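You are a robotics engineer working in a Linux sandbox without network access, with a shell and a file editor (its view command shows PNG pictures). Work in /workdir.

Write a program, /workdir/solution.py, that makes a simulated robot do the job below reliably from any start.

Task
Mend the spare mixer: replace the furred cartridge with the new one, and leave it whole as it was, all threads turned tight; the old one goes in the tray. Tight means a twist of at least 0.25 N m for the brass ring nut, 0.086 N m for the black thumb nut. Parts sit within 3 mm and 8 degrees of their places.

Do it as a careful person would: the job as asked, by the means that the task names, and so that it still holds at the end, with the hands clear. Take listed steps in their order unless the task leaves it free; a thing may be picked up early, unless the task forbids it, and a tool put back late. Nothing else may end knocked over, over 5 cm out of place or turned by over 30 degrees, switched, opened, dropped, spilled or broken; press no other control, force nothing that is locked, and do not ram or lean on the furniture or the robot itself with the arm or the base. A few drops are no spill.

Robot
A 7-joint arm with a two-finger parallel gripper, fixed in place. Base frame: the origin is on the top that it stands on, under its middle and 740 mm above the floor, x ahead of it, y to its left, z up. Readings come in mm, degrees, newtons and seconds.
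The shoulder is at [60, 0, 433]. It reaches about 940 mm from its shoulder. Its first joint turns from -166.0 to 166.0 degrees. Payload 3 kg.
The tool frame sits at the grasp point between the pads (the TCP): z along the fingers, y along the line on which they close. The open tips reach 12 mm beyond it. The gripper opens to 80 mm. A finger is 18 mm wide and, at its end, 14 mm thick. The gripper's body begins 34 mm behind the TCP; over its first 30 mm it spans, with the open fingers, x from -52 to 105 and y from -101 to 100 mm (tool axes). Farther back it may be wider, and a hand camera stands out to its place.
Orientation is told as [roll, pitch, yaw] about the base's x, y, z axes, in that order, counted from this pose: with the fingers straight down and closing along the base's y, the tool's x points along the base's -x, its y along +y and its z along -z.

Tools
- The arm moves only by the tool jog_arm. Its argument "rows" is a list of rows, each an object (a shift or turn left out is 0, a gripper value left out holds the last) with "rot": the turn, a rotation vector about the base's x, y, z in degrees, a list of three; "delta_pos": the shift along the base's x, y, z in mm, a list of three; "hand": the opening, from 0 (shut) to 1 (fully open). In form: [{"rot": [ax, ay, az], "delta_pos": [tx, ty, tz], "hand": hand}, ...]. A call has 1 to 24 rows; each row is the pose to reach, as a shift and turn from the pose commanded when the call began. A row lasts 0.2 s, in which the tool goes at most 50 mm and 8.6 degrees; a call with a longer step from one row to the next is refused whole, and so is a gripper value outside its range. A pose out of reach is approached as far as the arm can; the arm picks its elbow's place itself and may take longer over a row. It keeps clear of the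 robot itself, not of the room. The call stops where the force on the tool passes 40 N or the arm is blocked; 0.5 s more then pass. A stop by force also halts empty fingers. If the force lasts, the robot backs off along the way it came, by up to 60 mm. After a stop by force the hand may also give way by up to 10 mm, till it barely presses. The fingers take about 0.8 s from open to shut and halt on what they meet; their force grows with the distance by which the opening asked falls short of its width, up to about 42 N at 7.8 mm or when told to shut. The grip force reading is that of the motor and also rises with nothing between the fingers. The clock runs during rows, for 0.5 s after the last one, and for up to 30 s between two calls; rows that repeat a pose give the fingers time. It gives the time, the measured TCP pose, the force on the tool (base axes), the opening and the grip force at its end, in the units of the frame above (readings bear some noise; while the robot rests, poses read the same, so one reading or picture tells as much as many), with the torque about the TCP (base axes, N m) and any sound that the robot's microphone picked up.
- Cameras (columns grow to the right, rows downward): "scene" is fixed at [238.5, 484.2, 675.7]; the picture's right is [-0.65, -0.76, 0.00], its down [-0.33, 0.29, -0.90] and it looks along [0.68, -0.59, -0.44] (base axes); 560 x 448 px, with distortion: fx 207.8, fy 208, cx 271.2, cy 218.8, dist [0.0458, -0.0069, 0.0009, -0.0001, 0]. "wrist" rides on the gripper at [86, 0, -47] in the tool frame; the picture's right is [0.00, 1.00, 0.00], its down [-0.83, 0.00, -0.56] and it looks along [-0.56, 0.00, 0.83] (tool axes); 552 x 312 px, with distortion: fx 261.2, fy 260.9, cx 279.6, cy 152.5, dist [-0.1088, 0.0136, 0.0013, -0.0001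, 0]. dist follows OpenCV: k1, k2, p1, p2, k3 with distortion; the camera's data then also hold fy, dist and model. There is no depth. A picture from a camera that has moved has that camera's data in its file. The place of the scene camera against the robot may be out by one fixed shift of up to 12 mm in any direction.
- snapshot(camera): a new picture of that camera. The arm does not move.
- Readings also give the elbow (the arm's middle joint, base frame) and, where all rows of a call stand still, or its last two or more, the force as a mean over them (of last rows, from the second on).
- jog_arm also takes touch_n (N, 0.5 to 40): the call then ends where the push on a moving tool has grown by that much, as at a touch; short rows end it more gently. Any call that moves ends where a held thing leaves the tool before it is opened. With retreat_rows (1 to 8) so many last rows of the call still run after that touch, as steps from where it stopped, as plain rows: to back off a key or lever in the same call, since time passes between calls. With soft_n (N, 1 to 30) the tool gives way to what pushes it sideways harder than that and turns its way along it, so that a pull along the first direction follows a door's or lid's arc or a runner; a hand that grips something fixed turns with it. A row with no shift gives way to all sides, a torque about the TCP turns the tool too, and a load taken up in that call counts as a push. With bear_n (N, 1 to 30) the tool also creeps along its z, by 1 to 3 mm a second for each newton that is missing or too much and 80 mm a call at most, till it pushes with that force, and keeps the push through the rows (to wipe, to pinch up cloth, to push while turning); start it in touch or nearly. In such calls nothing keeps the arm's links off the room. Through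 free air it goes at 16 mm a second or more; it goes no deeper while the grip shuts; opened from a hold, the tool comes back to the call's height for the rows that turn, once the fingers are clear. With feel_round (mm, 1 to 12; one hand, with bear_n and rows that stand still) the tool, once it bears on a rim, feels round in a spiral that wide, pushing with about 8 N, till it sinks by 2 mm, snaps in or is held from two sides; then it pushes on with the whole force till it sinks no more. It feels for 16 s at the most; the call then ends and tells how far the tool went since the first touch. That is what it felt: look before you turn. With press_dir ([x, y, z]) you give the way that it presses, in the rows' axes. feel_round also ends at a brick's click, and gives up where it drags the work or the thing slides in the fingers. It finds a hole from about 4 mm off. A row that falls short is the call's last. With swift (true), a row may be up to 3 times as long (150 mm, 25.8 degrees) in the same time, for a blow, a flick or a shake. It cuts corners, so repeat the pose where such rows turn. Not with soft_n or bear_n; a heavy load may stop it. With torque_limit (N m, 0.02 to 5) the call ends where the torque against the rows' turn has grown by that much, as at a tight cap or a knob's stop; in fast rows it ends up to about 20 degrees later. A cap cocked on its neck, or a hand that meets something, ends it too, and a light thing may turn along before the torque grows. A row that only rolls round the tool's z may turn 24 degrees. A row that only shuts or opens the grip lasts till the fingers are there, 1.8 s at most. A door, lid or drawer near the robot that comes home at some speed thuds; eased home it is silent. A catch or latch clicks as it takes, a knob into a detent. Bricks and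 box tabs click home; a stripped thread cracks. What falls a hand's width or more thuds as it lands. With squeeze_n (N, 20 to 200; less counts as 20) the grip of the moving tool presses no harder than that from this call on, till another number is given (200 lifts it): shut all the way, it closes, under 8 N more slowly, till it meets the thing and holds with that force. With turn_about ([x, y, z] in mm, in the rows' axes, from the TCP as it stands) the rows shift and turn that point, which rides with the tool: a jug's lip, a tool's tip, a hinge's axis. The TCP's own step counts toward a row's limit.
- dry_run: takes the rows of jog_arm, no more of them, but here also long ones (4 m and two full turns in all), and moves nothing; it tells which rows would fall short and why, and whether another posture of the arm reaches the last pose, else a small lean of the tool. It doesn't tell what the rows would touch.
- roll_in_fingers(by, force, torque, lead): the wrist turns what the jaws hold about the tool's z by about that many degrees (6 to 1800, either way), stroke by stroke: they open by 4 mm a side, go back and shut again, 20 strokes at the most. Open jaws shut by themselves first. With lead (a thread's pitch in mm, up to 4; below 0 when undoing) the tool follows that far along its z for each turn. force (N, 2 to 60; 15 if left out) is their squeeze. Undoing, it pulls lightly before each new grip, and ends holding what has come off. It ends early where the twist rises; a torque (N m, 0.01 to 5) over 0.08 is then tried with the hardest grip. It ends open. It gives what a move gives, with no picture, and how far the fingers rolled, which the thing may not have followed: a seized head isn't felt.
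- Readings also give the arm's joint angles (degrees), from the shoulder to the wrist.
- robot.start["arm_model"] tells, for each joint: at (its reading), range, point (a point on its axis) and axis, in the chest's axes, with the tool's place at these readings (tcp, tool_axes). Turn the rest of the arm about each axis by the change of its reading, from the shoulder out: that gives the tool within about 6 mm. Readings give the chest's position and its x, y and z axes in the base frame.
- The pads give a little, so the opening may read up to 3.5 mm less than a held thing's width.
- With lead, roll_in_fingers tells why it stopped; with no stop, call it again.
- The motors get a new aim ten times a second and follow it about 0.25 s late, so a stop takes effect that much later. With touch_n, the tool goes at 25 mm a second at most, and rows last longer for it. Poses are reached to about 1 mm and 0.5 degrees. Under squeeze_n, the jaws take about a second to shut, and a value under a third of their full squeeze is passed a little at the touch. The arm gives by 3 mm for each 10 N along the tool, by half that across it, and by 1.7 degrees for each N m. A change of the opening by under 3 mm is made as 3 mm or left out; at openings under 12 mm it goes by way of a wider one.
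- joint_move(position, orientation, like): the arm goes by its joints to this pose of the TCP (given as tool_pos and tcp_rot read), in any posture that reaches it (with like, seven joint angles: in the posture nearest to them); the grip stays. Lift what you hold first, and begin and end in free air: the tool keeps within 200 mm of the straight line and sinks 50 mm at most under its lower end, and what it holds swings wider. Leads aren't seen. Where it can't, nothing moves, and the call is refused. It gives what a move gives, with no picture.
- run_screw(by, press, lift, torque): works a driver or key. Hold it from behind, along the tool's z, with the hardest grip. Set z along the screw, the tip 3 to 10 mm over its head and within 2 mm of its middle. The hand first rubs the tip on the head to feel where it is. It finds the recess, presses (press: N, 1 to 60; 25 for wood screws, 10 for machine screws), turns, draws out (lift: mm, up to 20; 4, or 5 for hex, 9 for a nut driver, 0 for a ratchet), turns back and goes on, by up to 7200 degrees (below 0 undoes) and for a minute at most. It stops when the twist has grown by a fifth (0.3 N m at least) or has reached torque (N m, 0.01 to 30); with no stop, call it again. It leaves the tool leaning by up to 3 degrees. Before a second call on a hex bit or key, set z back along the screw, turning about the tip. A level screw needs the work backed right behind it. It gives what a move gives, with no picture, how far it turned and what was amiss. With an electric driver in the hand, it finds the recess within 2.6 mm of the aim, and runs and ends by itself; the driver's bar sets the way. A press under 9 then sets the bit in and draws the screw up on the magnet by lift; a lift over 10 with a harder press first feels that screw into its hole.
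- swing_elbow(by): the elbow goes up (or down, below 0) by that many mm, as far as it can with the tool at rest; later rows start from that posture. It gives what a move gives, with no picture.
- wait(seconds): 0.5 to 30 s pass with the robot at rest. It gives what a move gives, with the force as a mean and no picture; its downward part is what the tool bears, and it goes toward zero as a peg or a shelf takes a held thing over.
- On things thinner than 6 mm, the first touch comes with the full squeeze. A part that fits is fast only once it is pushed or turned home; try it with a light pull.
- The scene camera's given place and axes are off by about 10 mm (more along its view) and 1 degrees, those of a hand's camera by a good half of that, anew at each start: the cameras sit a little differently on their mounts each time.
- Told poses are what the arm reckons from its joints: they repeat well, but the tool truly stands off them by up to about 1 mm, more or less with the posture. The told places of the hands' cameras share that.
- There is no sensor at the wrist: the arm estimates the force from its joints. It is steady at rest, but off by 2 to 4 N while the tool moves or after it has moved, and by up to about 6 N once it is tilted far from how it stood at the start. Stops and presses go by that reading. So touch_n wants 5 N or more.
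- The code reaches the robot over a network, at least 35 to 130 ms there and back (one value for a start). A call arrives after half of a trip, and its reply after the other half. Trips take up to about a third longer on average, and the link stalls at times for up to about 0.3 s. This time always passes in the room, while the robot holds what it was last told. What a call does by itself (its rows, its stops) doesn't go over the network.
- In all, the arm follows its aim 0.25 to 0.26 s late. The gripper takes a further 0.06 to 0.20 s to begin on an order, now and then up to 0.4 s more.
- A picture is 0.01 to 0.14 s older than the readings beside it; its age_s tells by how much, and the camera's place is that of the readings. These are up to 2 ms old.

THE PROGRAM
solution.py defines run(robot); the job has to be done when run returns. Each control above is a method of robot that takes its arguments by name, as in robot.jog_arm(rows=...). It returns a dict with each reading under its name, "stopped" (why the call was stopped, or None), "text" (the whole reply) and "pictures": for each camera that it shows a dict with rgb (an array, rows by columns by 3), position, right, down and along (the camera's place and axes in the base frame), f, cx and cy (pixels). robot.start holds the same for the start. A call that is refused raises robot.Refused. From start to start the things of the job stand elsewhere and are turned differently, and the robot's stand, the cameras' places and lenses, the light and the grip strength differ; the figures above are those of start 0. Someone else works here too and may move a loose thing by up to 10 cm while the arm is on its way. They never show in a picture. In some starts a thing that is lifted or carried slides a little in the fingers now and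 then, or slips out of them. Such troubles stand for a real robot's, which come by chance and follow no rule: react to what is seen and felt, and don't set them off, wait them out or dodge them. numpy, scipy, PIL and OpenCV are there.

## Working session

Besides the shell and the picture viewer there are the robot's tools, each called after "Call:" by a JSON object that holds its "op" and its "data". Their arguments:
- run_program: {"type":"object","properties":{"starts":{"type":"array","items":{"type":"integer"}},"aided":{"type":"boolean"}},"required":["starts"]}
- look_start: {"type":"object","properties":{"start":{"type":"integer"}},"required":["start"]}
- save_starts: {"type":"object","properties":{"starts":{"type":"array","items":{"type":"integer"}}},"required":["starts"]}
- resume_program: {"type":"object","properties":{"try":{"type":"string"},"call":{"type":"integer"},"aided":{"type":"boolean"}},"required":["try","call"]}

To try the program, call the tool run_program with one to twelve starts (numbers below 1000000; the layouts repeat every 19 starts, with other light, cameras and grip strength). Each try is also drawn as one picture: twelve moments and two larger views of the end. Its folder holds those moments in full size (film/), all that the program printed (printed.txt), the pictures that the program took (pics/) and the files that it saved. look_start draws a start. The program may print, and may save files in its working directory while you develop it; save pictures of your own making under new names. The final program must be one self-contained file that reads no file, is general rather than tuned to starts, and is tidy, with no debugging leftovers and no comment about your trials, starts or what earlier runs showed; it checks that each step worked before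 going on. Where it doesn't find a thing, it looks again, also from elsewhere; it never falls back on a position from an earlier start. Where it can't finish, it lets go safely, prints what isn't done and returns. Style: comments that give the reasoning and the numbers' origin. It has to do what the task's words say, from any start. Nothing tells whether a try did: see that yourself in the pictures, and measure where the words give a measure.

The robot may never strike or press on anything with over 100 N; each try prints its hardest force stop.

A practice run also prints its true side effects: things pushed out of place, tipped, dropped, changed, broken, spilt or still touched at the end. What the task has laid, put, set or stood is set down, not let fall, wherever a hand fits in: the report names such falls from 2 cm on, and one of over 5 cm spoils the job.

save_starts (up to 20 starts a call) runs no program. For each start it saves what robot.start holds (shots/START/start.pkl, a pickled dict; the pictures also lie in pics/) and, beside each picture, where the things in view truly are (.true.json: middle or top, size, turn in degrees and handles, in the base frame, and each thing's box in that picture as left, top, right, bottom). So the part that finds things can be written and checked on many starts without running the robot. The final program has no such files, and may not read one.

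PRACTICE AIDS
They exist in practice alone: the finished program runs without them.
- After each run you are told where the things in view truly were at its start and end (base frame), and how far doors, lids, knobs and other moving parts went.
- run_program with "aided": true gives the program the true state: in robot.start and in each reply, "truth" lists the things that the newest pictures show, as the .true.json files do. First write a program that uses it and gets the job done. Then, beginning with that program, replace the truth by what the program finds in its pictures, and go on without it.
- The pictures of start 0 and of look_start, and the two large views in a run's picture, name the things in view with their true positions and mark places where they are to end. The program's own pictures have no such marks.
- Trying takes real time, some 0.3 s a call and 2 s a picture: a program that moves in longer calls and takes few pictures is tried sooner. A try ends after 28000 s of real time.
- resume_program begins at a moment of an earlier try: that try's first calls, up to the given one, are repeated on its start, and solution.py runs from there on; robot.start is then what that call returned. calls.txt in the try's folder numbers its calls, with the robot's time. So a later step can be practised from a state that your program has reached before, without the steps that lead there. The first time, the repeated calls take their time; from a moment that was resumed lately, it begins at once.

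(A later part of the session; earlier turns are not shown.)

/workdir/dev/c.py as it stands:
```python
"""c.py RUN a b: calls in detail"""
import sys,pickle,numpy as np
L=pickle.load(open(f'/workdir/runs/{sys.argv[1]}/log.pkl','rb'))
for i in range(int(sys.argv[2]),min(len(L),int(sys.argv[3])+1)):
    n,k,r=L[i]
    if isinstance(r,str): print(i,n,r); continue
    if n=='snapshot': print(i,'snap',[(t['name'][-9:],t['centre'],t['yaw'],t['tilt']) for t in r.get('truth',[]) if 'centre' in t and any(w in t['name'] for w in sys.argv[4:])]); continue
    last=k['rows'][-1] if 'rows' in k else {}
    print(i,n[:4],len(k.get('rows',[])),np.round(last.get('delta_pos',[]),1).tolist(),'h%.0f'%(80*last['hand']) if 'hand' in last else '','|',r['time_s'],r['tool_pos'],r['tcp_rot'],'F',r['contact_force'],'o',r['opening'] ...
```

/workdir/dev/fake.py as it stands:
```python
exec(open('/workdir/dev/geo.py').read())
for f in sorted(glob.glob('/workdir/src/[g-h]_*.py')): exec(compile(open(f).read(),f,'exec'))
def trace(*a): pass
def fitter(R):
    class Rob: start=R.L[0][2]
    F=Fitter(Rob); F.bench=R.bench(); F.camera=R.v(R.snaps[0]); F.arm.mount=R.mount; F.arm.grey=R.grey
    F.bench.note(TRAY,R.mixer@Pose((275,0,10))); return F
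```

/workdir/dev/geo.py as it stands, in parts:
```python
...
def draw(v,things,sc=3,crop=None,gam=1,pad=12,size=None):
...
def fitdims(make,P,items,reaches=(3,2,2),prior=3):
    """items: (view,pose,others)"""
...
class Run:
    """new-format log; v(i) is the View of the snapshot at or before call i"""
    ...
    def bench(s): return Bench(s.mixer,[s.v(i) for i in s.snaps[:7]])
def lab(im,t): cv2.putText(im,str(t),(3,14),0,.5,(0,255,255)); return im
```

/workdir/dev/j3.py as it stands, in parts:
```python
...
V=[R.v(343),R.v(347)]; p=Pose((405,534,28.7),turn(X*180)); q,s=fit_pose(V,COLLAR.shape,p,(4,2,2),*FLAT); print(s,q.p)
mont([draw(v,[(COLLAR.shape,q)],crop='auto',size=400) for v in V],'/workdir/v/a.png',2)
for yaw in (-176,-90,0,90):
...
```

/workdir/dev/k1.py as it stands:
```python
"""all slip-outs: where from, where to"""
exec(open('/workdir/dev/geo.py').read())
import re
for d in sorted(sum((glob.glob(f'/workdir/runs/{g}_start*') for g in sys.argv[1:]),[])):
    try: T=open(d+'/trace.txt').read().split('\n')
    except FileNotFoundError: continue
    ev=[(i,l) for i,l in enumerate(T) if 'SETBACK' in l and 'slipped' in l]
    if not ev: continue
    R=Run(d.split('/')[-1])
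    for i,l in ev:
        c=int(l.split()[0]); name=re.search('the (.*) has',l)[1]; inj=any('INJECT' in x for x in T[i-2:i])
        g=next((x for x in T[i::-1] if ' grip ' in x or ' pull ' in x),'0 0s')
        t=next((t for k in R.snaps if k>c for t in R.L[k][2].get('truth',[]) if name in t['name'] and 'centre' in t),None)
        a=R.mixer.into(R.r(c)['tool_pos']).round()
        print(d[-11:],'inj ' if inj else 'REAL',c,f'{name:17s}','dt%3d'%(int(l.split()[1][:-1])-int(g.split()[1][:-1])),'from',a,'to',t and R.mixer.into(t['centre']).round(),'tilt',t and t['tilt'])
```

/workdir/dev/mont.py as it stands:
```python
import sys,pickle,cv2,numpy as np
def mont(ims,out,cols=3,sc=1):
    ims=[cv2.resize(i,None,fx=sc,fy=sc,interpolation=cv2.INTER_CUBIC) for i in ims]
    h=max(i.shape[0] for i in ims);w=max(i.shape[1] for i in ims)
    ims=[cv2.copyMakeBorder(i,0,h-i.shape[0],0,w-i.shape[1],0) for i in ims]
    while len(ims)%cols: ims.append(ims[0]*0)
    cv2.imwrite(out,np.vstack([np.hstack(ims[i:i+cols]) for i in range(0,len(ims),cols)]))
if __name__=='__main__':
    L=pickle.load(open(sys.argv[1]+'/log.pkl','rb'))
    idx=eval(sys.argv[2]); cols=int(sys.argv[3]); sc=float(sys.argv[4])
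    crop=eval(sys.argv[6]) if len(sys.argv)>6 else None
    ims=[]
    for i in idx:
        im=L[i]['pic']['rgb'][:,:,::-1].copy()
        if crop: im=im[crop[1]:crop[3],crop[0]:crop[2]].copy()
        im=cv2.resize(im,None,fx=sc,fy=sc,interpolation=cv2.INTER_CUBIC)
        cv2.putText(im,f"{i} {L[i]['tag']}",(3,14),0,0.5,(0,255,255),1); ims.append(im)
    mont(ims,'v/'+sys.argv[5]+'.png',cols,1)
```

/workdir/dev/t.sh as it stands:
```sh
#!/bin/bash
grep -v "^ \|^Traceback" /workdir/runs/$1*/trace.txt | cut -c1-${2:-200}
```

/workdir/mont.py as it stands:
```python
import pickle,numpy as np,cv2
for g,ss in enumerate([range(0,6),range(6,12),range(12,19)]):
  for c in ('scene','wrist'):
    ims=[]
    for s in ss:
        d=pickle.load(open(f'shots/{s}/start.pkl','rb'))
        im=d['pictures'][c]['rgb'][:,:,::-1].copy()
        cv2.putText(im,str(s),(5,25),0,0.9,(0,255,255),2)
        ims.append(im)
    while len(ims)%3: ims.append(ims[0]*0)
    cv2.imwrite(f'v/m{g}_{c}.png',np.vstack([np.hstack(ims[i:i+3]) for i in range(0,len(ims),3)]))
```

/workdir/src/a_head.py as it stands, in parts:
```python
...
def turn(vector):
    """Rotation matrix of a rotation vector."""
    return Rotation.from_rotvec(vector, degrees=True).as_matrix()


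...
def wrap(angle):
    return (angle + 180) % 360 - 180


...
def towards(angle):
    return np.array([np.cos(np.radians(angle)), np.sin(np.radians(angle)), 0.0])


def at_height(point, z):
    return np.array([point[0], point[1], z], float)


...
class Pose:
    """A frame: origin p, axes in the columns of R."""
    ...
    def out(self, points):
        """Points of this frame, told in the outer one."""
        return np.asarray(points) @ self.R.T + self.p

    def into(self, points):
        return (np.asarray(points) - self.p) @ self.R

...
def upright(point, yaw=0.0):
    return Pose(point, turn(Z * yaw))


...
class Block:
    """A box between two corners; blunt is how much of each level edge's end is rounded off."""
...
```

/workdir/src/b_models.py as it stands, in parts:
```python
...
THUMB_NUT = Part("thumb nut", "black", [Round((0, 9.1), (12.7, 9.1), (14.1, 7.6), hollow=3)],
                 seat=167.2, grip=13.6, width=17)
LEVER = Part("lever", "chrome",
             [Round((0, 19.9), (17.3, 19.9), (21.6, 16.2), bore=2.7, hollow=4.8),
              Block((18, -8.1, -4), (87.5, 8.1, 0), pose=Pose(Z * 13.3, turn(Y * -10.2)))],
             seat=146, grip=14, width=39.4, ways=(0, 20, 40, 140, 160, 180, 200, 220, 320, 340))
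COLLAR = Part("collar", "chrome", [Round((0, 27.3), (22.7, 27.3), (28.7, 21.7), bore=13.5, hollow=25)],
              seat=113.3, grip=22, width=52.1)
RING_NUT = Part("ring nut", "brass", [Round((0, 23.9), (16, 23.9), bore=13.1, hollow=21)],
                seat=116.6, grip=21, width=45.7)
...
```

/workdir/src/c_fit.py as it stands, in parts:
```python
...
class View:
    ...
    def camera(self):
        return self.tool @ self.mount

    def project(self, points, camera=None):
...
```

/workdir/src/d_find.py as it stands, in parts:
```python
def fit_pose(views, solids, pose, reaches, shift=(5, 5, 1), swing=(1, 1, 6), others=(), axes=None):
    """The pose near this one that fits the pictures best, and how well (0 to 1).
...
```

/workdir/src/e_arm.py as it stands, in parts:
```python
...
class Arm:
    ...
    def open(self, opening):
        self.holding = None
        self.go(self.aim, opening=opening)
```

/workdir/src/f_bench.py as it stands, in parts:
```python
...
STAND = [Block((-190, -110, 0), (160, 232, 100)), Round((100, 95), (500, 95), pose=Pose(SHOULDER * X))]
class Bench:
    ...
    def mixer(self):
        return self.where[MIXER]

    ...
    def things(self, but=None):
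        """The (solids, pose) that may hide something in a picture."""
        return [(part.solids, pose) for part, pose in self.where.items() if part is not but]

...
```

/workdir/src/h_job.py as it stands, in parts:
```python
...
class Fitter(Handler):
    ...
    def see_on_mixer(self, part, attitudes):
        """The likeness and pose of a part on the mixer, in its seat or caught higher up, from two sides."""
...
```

```bash
cd /workdir && for s in "69 INJECT.collar" "74 INJECT.ring" "72 INJECT.collar" "76 INJECT.ring" "71 INJECT.new"; do set -- $s; echo == $1; dev/t.sh 020_start$1 150 | grep -v "confirm mixer" | grep -A11 "$2" | tail -9; done
cat > dev/zz.py <<'E'
"""zz.py 'RUN:name:c1,c2' ... : zoom on things by truth"""
exec(open('/workdir/dev/geo.py').read())
ims=[]
for a in sys.argv[1:]:
    run,name,cs=a.split(':'); R=Run(run); half=55
    for i in map(int,cs.split(',')):
        v=R.v(i); t=next(t for k in [v.i]+R.snaps[R.snaps.index(v.i):] for t in R.L[k][2].get('truth',[]) if name in t['name'] and 'centre' in t)
        c=v.project(np.array(t['centre'])); h=half*v.focal[0]/np.linalg.norm(v.camera.p-t['centre']); s=120/h
        im=cv2.warpAffine((255*(v.rgb[:,:,::-1]/255)**.7).astype('u1'),np.array([[s,0,120-s*c[0]],[0,s,120-s*c[1]]]),(240,240),flags=cv2.INTER_CUBIC)
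        ims.append(lab(im,f"{run[-2:]}:{v.i} tilt {t['tilt']}"))
mont(ims,'/workdir/v/a.png',6)
E
```

```text
== 69
129 227s sight collar ()
132 230s sight collar ((0.69 [-33.6 666.0 27.4] 89.38) (0.45 [-5.10 683.9 28.8] 179.92) (0.39 [491.5 615.9 27.1] 90.09))
136 239s sight collar ()
139 245s sight collar ((0.32 [85.7 597.6 28.8] 179.86) (0.28 [73.1 593.5 24.3] 89.31) (0.27 [89.1 594.0 -0.10] 0.19))
142 250s sight collar ((0.50 [-40.8 754.5 27.2] 89.98) (0.38 [-24.7 780.7 28.9] 179.98) (0.32 [-43.6 731.3 -0.28] 0.03))
146 258s sight collar ()
149 264s sight collar ((0.22 [35.3 662.8 28.4] 90.18) (0.22 [55.9 658.9 27.5] 179.91) (0.22 [56.0 666.9 0.40] 0.15))
152 270s sight collar ((0.56 [312.1 441.8 61.3] 90.04) (0.45 [329.8 479.0 63.6] 179.95) (0.45 [312.3 472.4 33.7] 0.03))
155 273s sight collar ((0.47 [445.3 524.4 27.5] 89.90) (0.33 [449.3 528.9 28.7] 179.97) (0.32 [452.1 527.7 -0.03] 0.04))
== 74
253 415s pick ring nut [239.2 475.1 162.0 -24.6 -4.61 280.6]
258 441s confirm ring nut 0.28 0.52 [0.36 1.08 0.00] 0.00
258 441s SETBACK the ring nut isn't where it was
269 456s seated ring nut 0.73 (0.79 0.78) [0.20 -1.16 40.4] 59.97 4.89
269 456s pick ring nut [239.0 475.5 161.0 -29.5 -5.42 280.4]
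274 483s confirm ring nut 0.23 0.54 [0.01 1.08 0.00] 0.00
274 483s SETBACK the ring nut isn't where it was
285 498s seated ring nut 0.80 (0.79 0.77) [-0.46 -1.38 41.0] 59.84 4.83
285 498s pick ring nut [238.3 475.2 161.6 -24.6 -4.47 280.3]
== 72
103 195s sight collar ((0.47 [577.5 -15.4 27.8] 90.09) (0.40 [592.1 -22.2 -0.18] 0.13) (0.39 [138.7 263.3 27.8] 89.92))
106 200s sight collar ()
109 204s sight collar ((0.37 [583.9 29.6 27.9] 89.55) (0.31 [590.2 33.4 28.7] 179.96) (0.26 [593.4 30.5 -0.52] 0.23))
112 210s sight collar ((0.67 [436.9 344.2 26.2] 90.55) (0.41 [441.3 325.7 28.2] 179.89) (0.40 [158.8 211.6 27.2] 89.87))
116 219s sight collar ((0.40 [402.0 343.1 28.2] 89.85) (0.32 [392.8 321.2 -1.02] 0.28) (0.26 [381.7 327.3 30.2] 179.90))
118 224s sight collar ((0.45 [412.7 342.8 26.0] 87.69) (0.28 [439.1 323.9 -0.27] 0.20) (0.25 [387.9 326.0 30.2] 179.91))
118 224s examine collar (0.41) [413.4 344.4 21.8] 87.00 -179.07
123 234s sight collar ((0.73 [378.6 302.0 29.5] 88.54) (0.70 [495.7 346.4 27.5] 88.49) (0.37 [404.0 340.9 27.4] 179.70))
123 234s examine collar (0.22 0.50) [382.6 303.4 33.6] 88.44 -69.30
== 76
158 290s SETBACK the ring nut has slipped out of the fingers
164 298s sight ring nut ()
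167 300s sight ring nut ()
170 303s sight ring nut ()
173 306s sight ring nut ()
176 308s sight ring nut ()
179 311s sight ring nut ()
179 311s TROUBLE the ring nut is nowhere to be seen
180 312s END cpu 40.94
== 71
185 328s INJECT new cartridge
186 329s SETBACK the new cartridge has slipped out of the fingers
192 337s sight new cartridge ((0.58 [658.8 217.7 26.5] 90.07) (0.34 [777.8 301.2 27.1] 90.00) (0.33 [627.3 228.9 10.0] 0.33))
195 344s sight new cartridge ((0.55 [659.7 216.6 27.1] 89.98) (0.28 [641.2 213.8 7.83] 0.87) (0.28 [758.2 277.8 28.6] 90.12))
195 344s examine new cartridge (0.51) [661.7 216.2 27.3] 90.00 -107.22
198 351s sight new cartridge ((0.67 [661.5 215.9 29.8] 90.18) (0.27 [648.8 219.5 10.7] 0.22) (0.26 [755.7 311.2 27.4] 90.13))
198 351s examine new cartridge (0.54 0.62) [659.7 216.8 27.3] 90.00 -106.94
198 351s TROUBLE the hand can't get at the new cartridge
201 359s END cpu 36.83
```

```bash
cd /workdir && python dev/zz.py 020_start69:collar:127,129,152,155 020_start74:ring:252,258 020_start72:collar:103,106,109 020_start76:ring:164,167,170 020_start71:new:192,195,198 020_start73:ring:269,272,278; python dev/c.py 020_start69 117 122 collar
```

```text
117 jog_ 2 [0.0, 0.0, 0.0] h0 | 211.5 [290.0, 419.9, 135.6] [-0.1, 39.9, 90.0] F [4.0, -1.0, -0.3] o 52.4 38.7  
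118 jog_ 9 [0.2, 0.0, 20.0]  | 213.8 [289.3, 419.7, 154.9] [0.4, 39.9, 90.3] F [1.4, -0.5, -3.1] o 52.4 39.2 pop 
119 jog_ 9 [0.0, 0.0, 66.7]  | 216.2 [289.4, 419.5, 222.0] [0.4, 39.9, 90.2] F [0.3, -0.7, -3.4] o 52.4 38.4  
120 jog_ 4 [-49.2, 28.7, -29.8] h60 | 217.7 [240.7, 448.3, 192.1] [0.3, 39.9, 90.2] F [0.7, 0.1, -1.1] o 60.5 0.1  
121 jog_ 1 [0.0, 0.0, 0.0] h68 | 218.7 [239.7, 448.9, 191.7] [0.2, 40.0, 90.2] F [0.6, 0.1, -1.1] o 68.3 0.1  
122 jog_ 4 [0.1, 32.1, 38.4]  | 220.1 [240.3, 480.1, 231.0] [0.2, 39.9, 90.2] F [1.1, -2.2, -3.6] o 68.3 0.0  Traceback (most recent call last):
  File "/workdir/dev/zz.py", line 7, in <module>
    v=R.v(i); t=next(t for k in [v.i]+R.snaps[R.snaps.index(v.i):] for t in R.L[k][2].get('truth',[]) if name in t['name'] and 'centre' in t)
                ~~~~^^^^^^^^^^^^^^^^^^^^^^^^^^^^^^^^^^^^^^^^^^^^^^^^^^^^^^^^^^^^^^^^^^^^^^^^^^^^^^^^^^^^^^^^^^^^^^^^^^^^^^^^^^^^^^^^^^^^^^^^^
StopIteration
```

View /workdir/v/a.png

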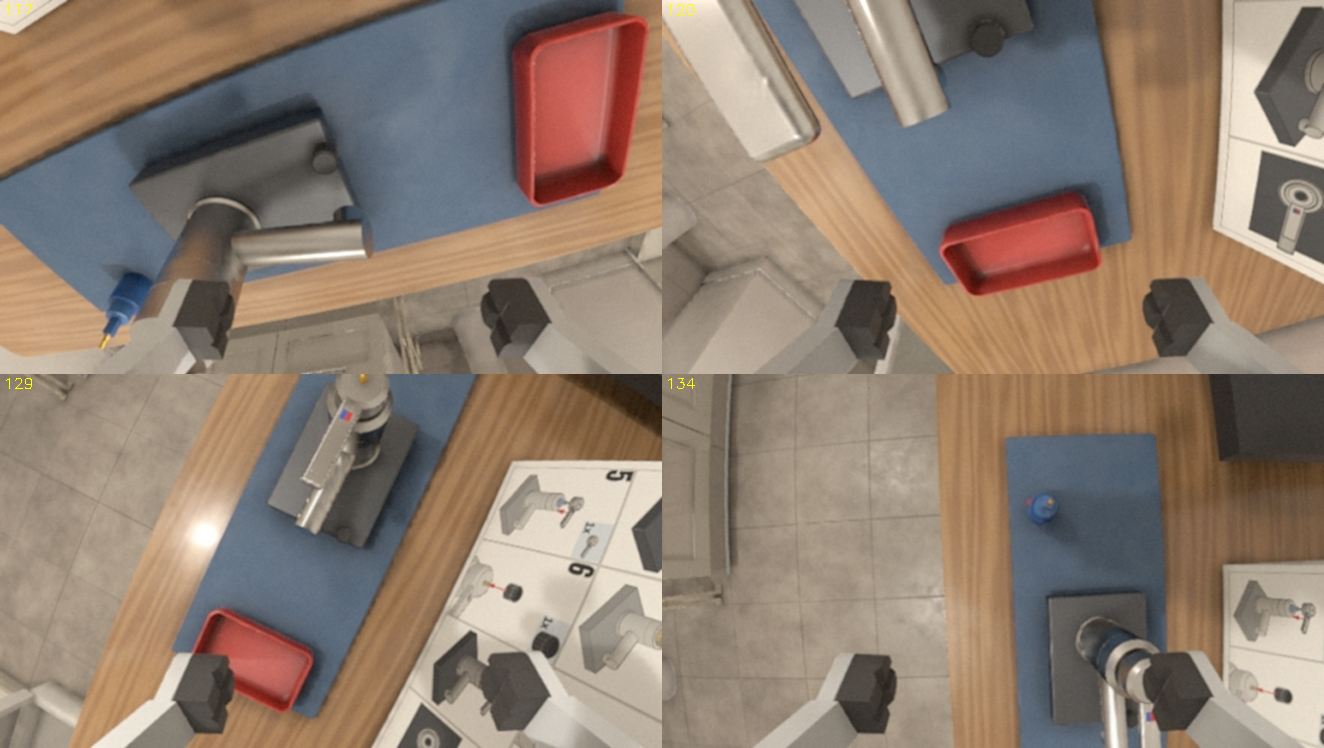

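```bash
cd /workdir && sed -i "s/v=R.v(i); t=next(/v=R.v(i); t=dict(centre=eval(name),tilt='?') if name[0]=='[' else next(/" dev/zz.py && python dev/zz.py 020_start69:[277,426,155]:127,129,152,155 020_start74:ring:252,258 020_start72:[443,-7,36]:103,106,109 020_start76:[405,94,30]:164,167,170 020_start71:[660,217,27]:192,195,198 020_start73:[187,413,43]:269,272,278
```

```text
(no output)
```

View /workdir/v/a.png

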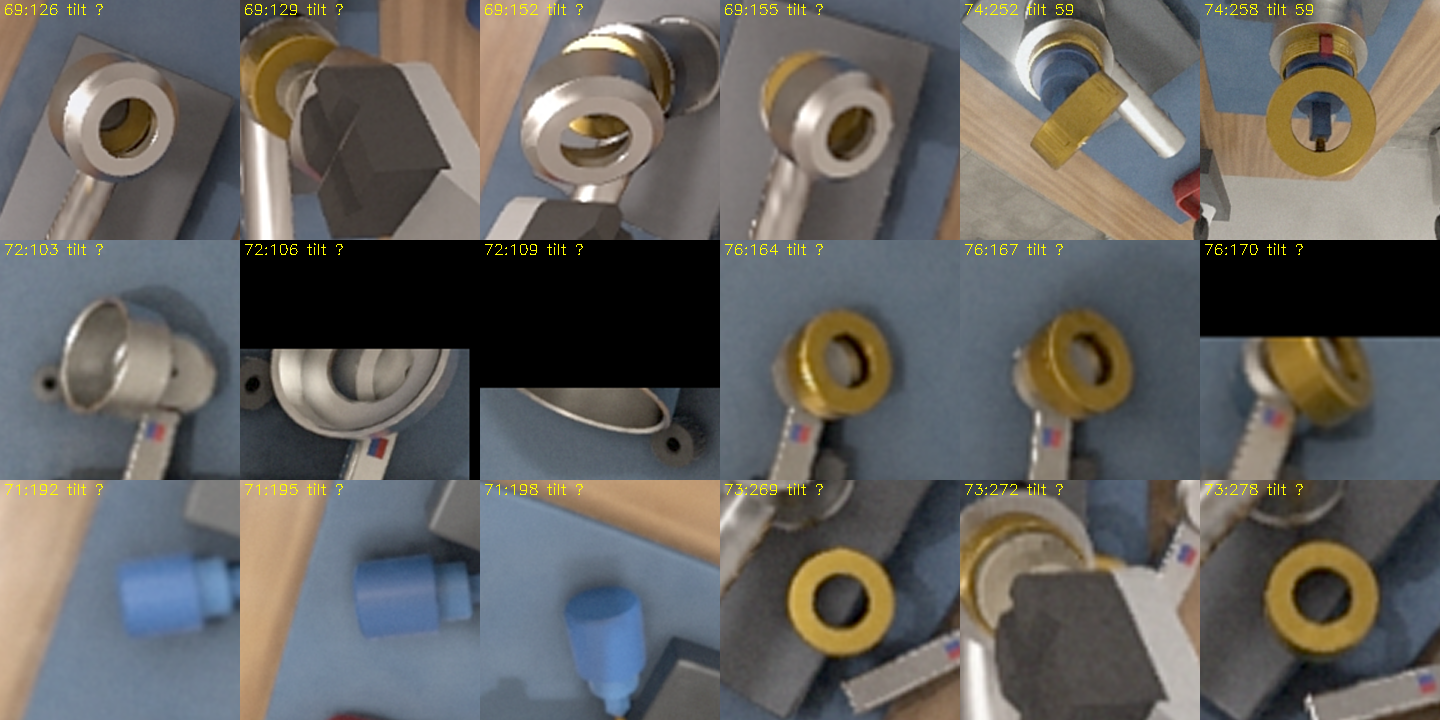

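```bash
cd /workdir && cat > dev/k2.py <<'E'
exec(open('/workdir/dev/geo.py').read())
ims=[]
for d in sorted(glob.glob(f'/workdir/runs/{sys.argv[1]}')):
    R=Run(d.split('/')[-1]); B=R.bench()
    t=next((t for l in R.L if isinstance(l[2],dict) for t in l[2].get('truth',[]) if 'leaflet' in t['name']),None)
    im=np.zeros(B.table.shape+(3,),'u1'); im[B.table]=(60,110,160)
    im=cv2.resize(im,None,fx=2.5,fy=2.5,interpolation=0); px=lambda p:((B.board.into(p)[...,:2]+605)/4).astype(np.int32)
    for p in B.fixed: cv2.circle(im,tuple(px(p)),1,(int(min(255,60+p[2]*.7)),60,60),-1)
    if t:
        P=upright(t['centre'],t['yaw']); cv2.polylines(im,[px(P.out([(-210,-96,0),(210,-96,0),(210,96,0),(-210,96,0)]))],True,(0,255,0))
        print(d[-7:],t['size'],B.board.into(t['centre']).round(),round(wrap(t['yaw']-B.board.yaw)))
    cv2.polylines(im,[px(B.board.out([(-260,-100,0),(320,-100,0),(320,100,0),(-260,100,0)]))],True,(255,200,0))
    ims.append(lab(np.ascontiguousarray(im[::-1]),d[-2:]))
mont(ims,'/workdir/v/a.png',4)
E
time python dev/k2.py '020_*'
```

```text
start68 [420.0, 193.0, 265.0] [-59. 314. 133.] -1
start69 [420.0, 193.0, 265.0] [136. 395. 133.] -1
start70 [420.0, 193.0, 265.0] [162. 350. 133.] 17
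start71 [420.0, 193.0, 265.0] [  9. 382. 133.] 14
start72 [420.0, 193.0, 265.0] [ 45. 349. 133.] -24
start73 [420.0, 193.0, 265.0] [ 85. 335. 133.] -18
start74 [420.0, 193.0, 265.0] [ 68. 284. 133.] 8
start75 [420.0, 193.0, 265.0] [ 58. 395. 133.] 19
start76 [420.0, 193.0, 265.0] [-73. 331. 133.] -18
start77 [420.0, 193.0, 265.0] [130. 281. 133.] -1
start78 [420.0, 193.0, 265.0] [ 86. 385. 133.] 13
start79 [420.0, 193.0, 265.0] [122. 350. 133.] -10
real	0m3.836s
user	0m3.079s
sys	0m0.737s
```

View /workdir/v/a.png

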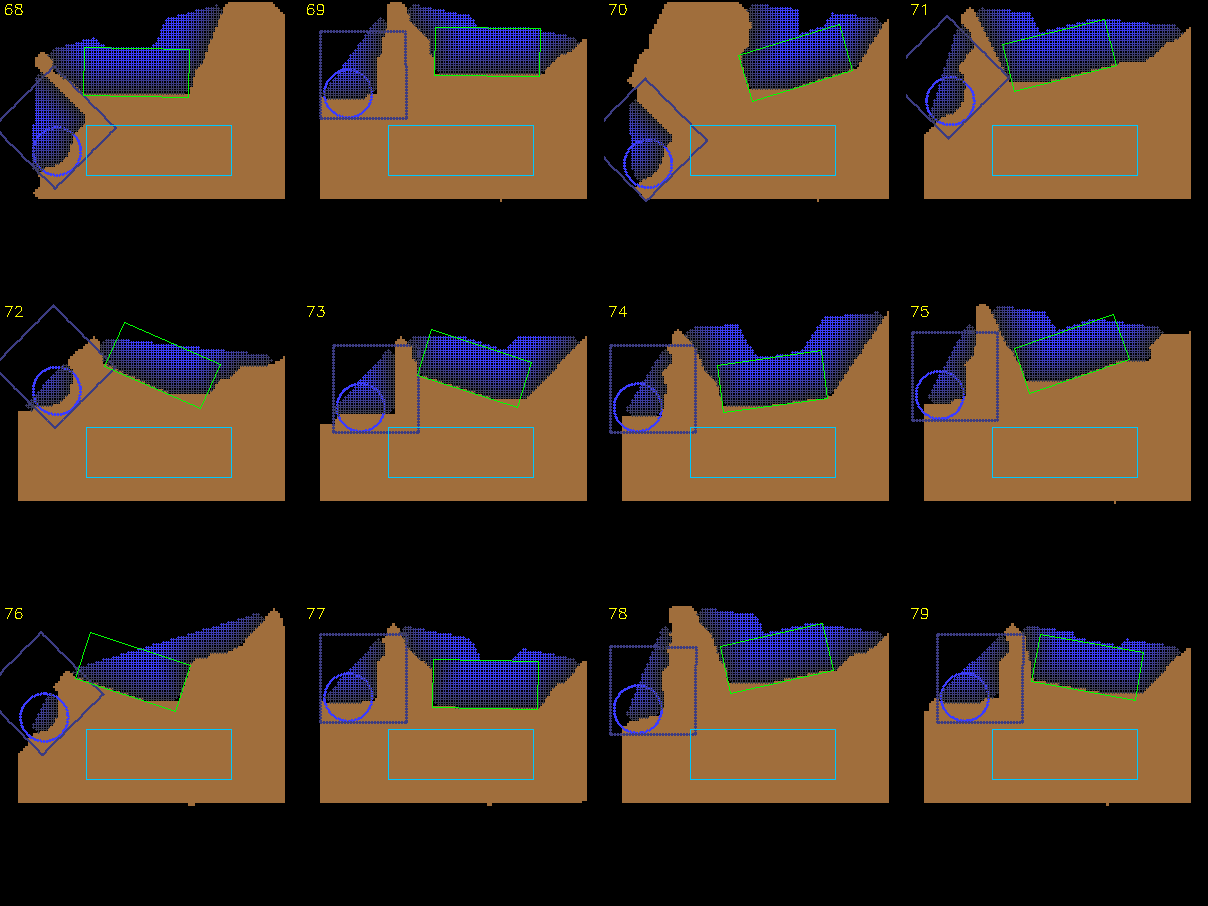

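```bash
cd /workdir
cp -r src old/src_020
cat > dev/k3.py <<'E'
exec(open('/workdir/dev/geo.py').read())
items=[];ims=[]
def make(w,y0,z0,L,a): return [Block((-w,0,-1),(w,L,0),pose=Pose((0,y0,z0),turn(X*a)))]
P=dict(w=210,y0=-96,z0=2,L=325,a=54)
for n in (68,70,73,74,77,79):
    R=Run(f'020_start{n}')
    t=next((t for l in R.L if isinstance(l[2],dict) for t in l[2].get('truth',[]) if 'leaflet' in t['name']),None)
    pose=upright(at_height(t['centre'],0),t['yaw'])
    items+=[(R.v(i),pose,[]) for i in R.snaps[:7]]
P=fitdims(make,P,items,(8,5,3,2))
mont([draw(v,[(make(**P),p)],.7) for v,p,_ in items[7:14]+items[28:33]],'/workdir/v/a.png',4)
E
python dev/k3.py
```

```text
w=209.8(0.1) y0=-97.9(0.1) z0=7.1(0.2) L=325.0(3.0) a=59.9(0.1) score 0.76
```

View /workdir/v/a.png

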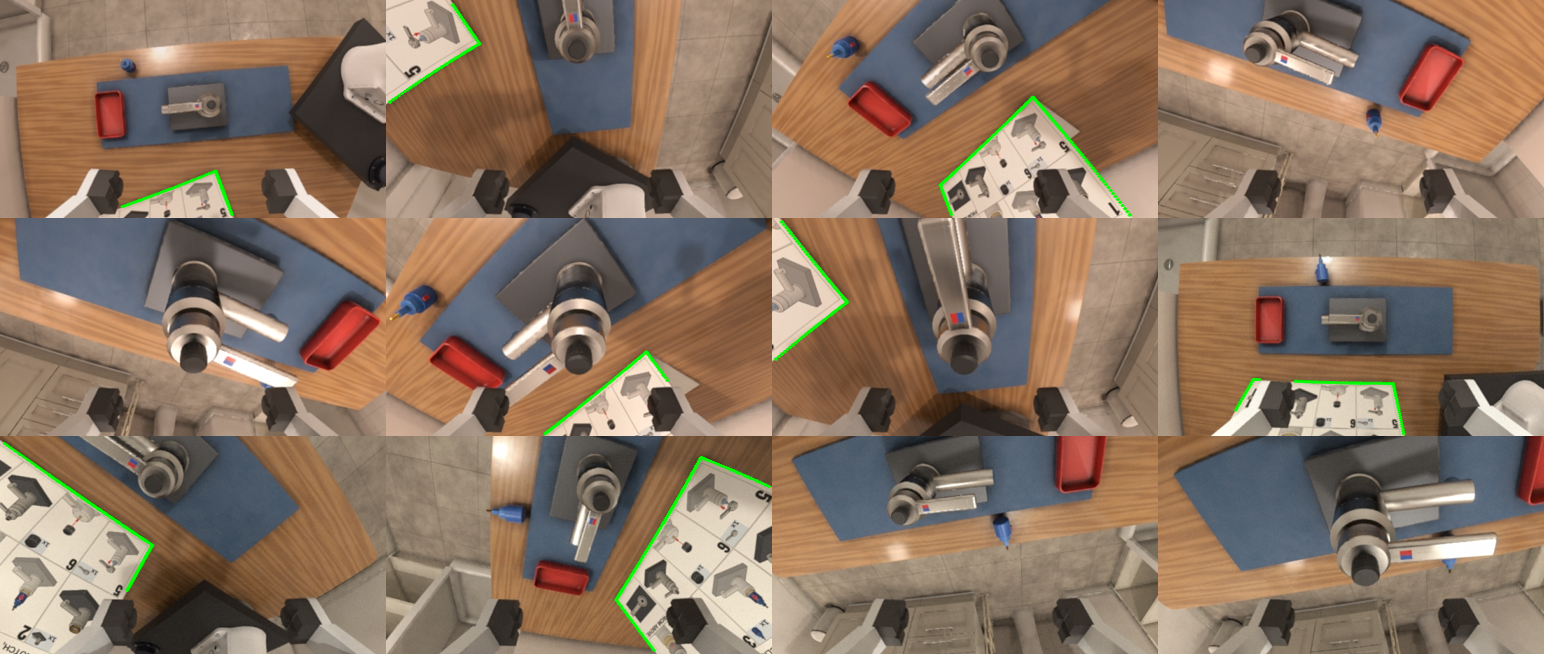

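```bash
cd /workdir && cat > dev/k4.py <<'E'
exec(open('/workdir/dev/fake.py').read())
ims=[]
for run,part,calls,off,chk in (('020_start74',RING_NUT,(248,252),(COLLAR,LEVER,THUMB_NUT),258),('020_start69',COLLAR,(126,152),(LEVER,THUMB_NUT),155)):
    R=Run(run); F=fitter(R); B=F.bench
    for q in off: del B.where[q]
    W=[R.v(i) for i in calls]; V=list(W); F.go_over_mixer=lambda *a:0; F.arm.look=lambda:V.pop(0)
    tilts = [tilt * towards(way) for tilt in (25, 50, 75) for way in range(30, 360, 60)]
    like,pose=F.see_on_mixer(part,turn([np.zeros(3),*tilts])); print(like,B.mixer.into(pose.out(part.middle)),B.mixer.R.T@pose.R[:,2])
    for v in W+[R.v(chk)]:
        print(v.i,fit_pose([v],part.shape,pose,(6,4,2,2),(3,3,.1),(1,1,1),B.things(part),v.camera.R)[1])
        ims.append(draw(v,[(part.shape,pose)],3,'auto',.8,size=300))
mont(ims,'/workdir/v/a.png',6)
E
python dev/k4.py; python dev/c.py 020_start74 252 258 ring
```

```text
0.7185730934143066 [  4.81251839   0.87654439 162.369295  ] [0.8571637  0.1500125  0.49271355]
248 0.6905673146247864
252 0.7391160130500793
258 0.2700781524181366
0.8045322299003601 [  6.21985793  10.48826266 157.21846277] [0.23224849 0.64079768 0.73173696]
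126 0.8143191337585449
152 0.8120805621147156
155 0.8214942216873169
252 snap [(' ring nut', [239.0, 478.0, 156.0], -176.0, 59)]
253 snap [(' ring nut', [239.0, 478.0, 156.0], -176.0, 59)]
254 jog_ 24 [-3.6, 20.4, 0.0] h80 | 436.3 [236.2, 490.4, 225.2] [-0.1, 0.0, -145.5] F [-0.8, -2.4, -0.7] o 80.0 0.1  
255 jog_ 13 [-1.4, 8.0, 0.0] h80 | 439.5 [235.0, 497.8, 224.9] [0.1, -24.8, -79.5] F [-1.1, -4.4, 1.6] o 80.0 0.0  
256 join 0 []  | 440.6 [235.0, 498.0, 225.0] [0.0, -25.2, -79.4] F [-1.8, -2.9, 2.7] o 80.0 0.1  
257 jog_ 1 [0.0, 0.0, -13.2]  | 441.4 [235.1, 498.2, 211.4] [0.0, -25.1, -79.4] F [-0.9, -1.4, 1.7] o 80.0 0.0  
258 snap [(' ring nut', [239.0, 478.0, 156.0], -176.0, 59)]
```

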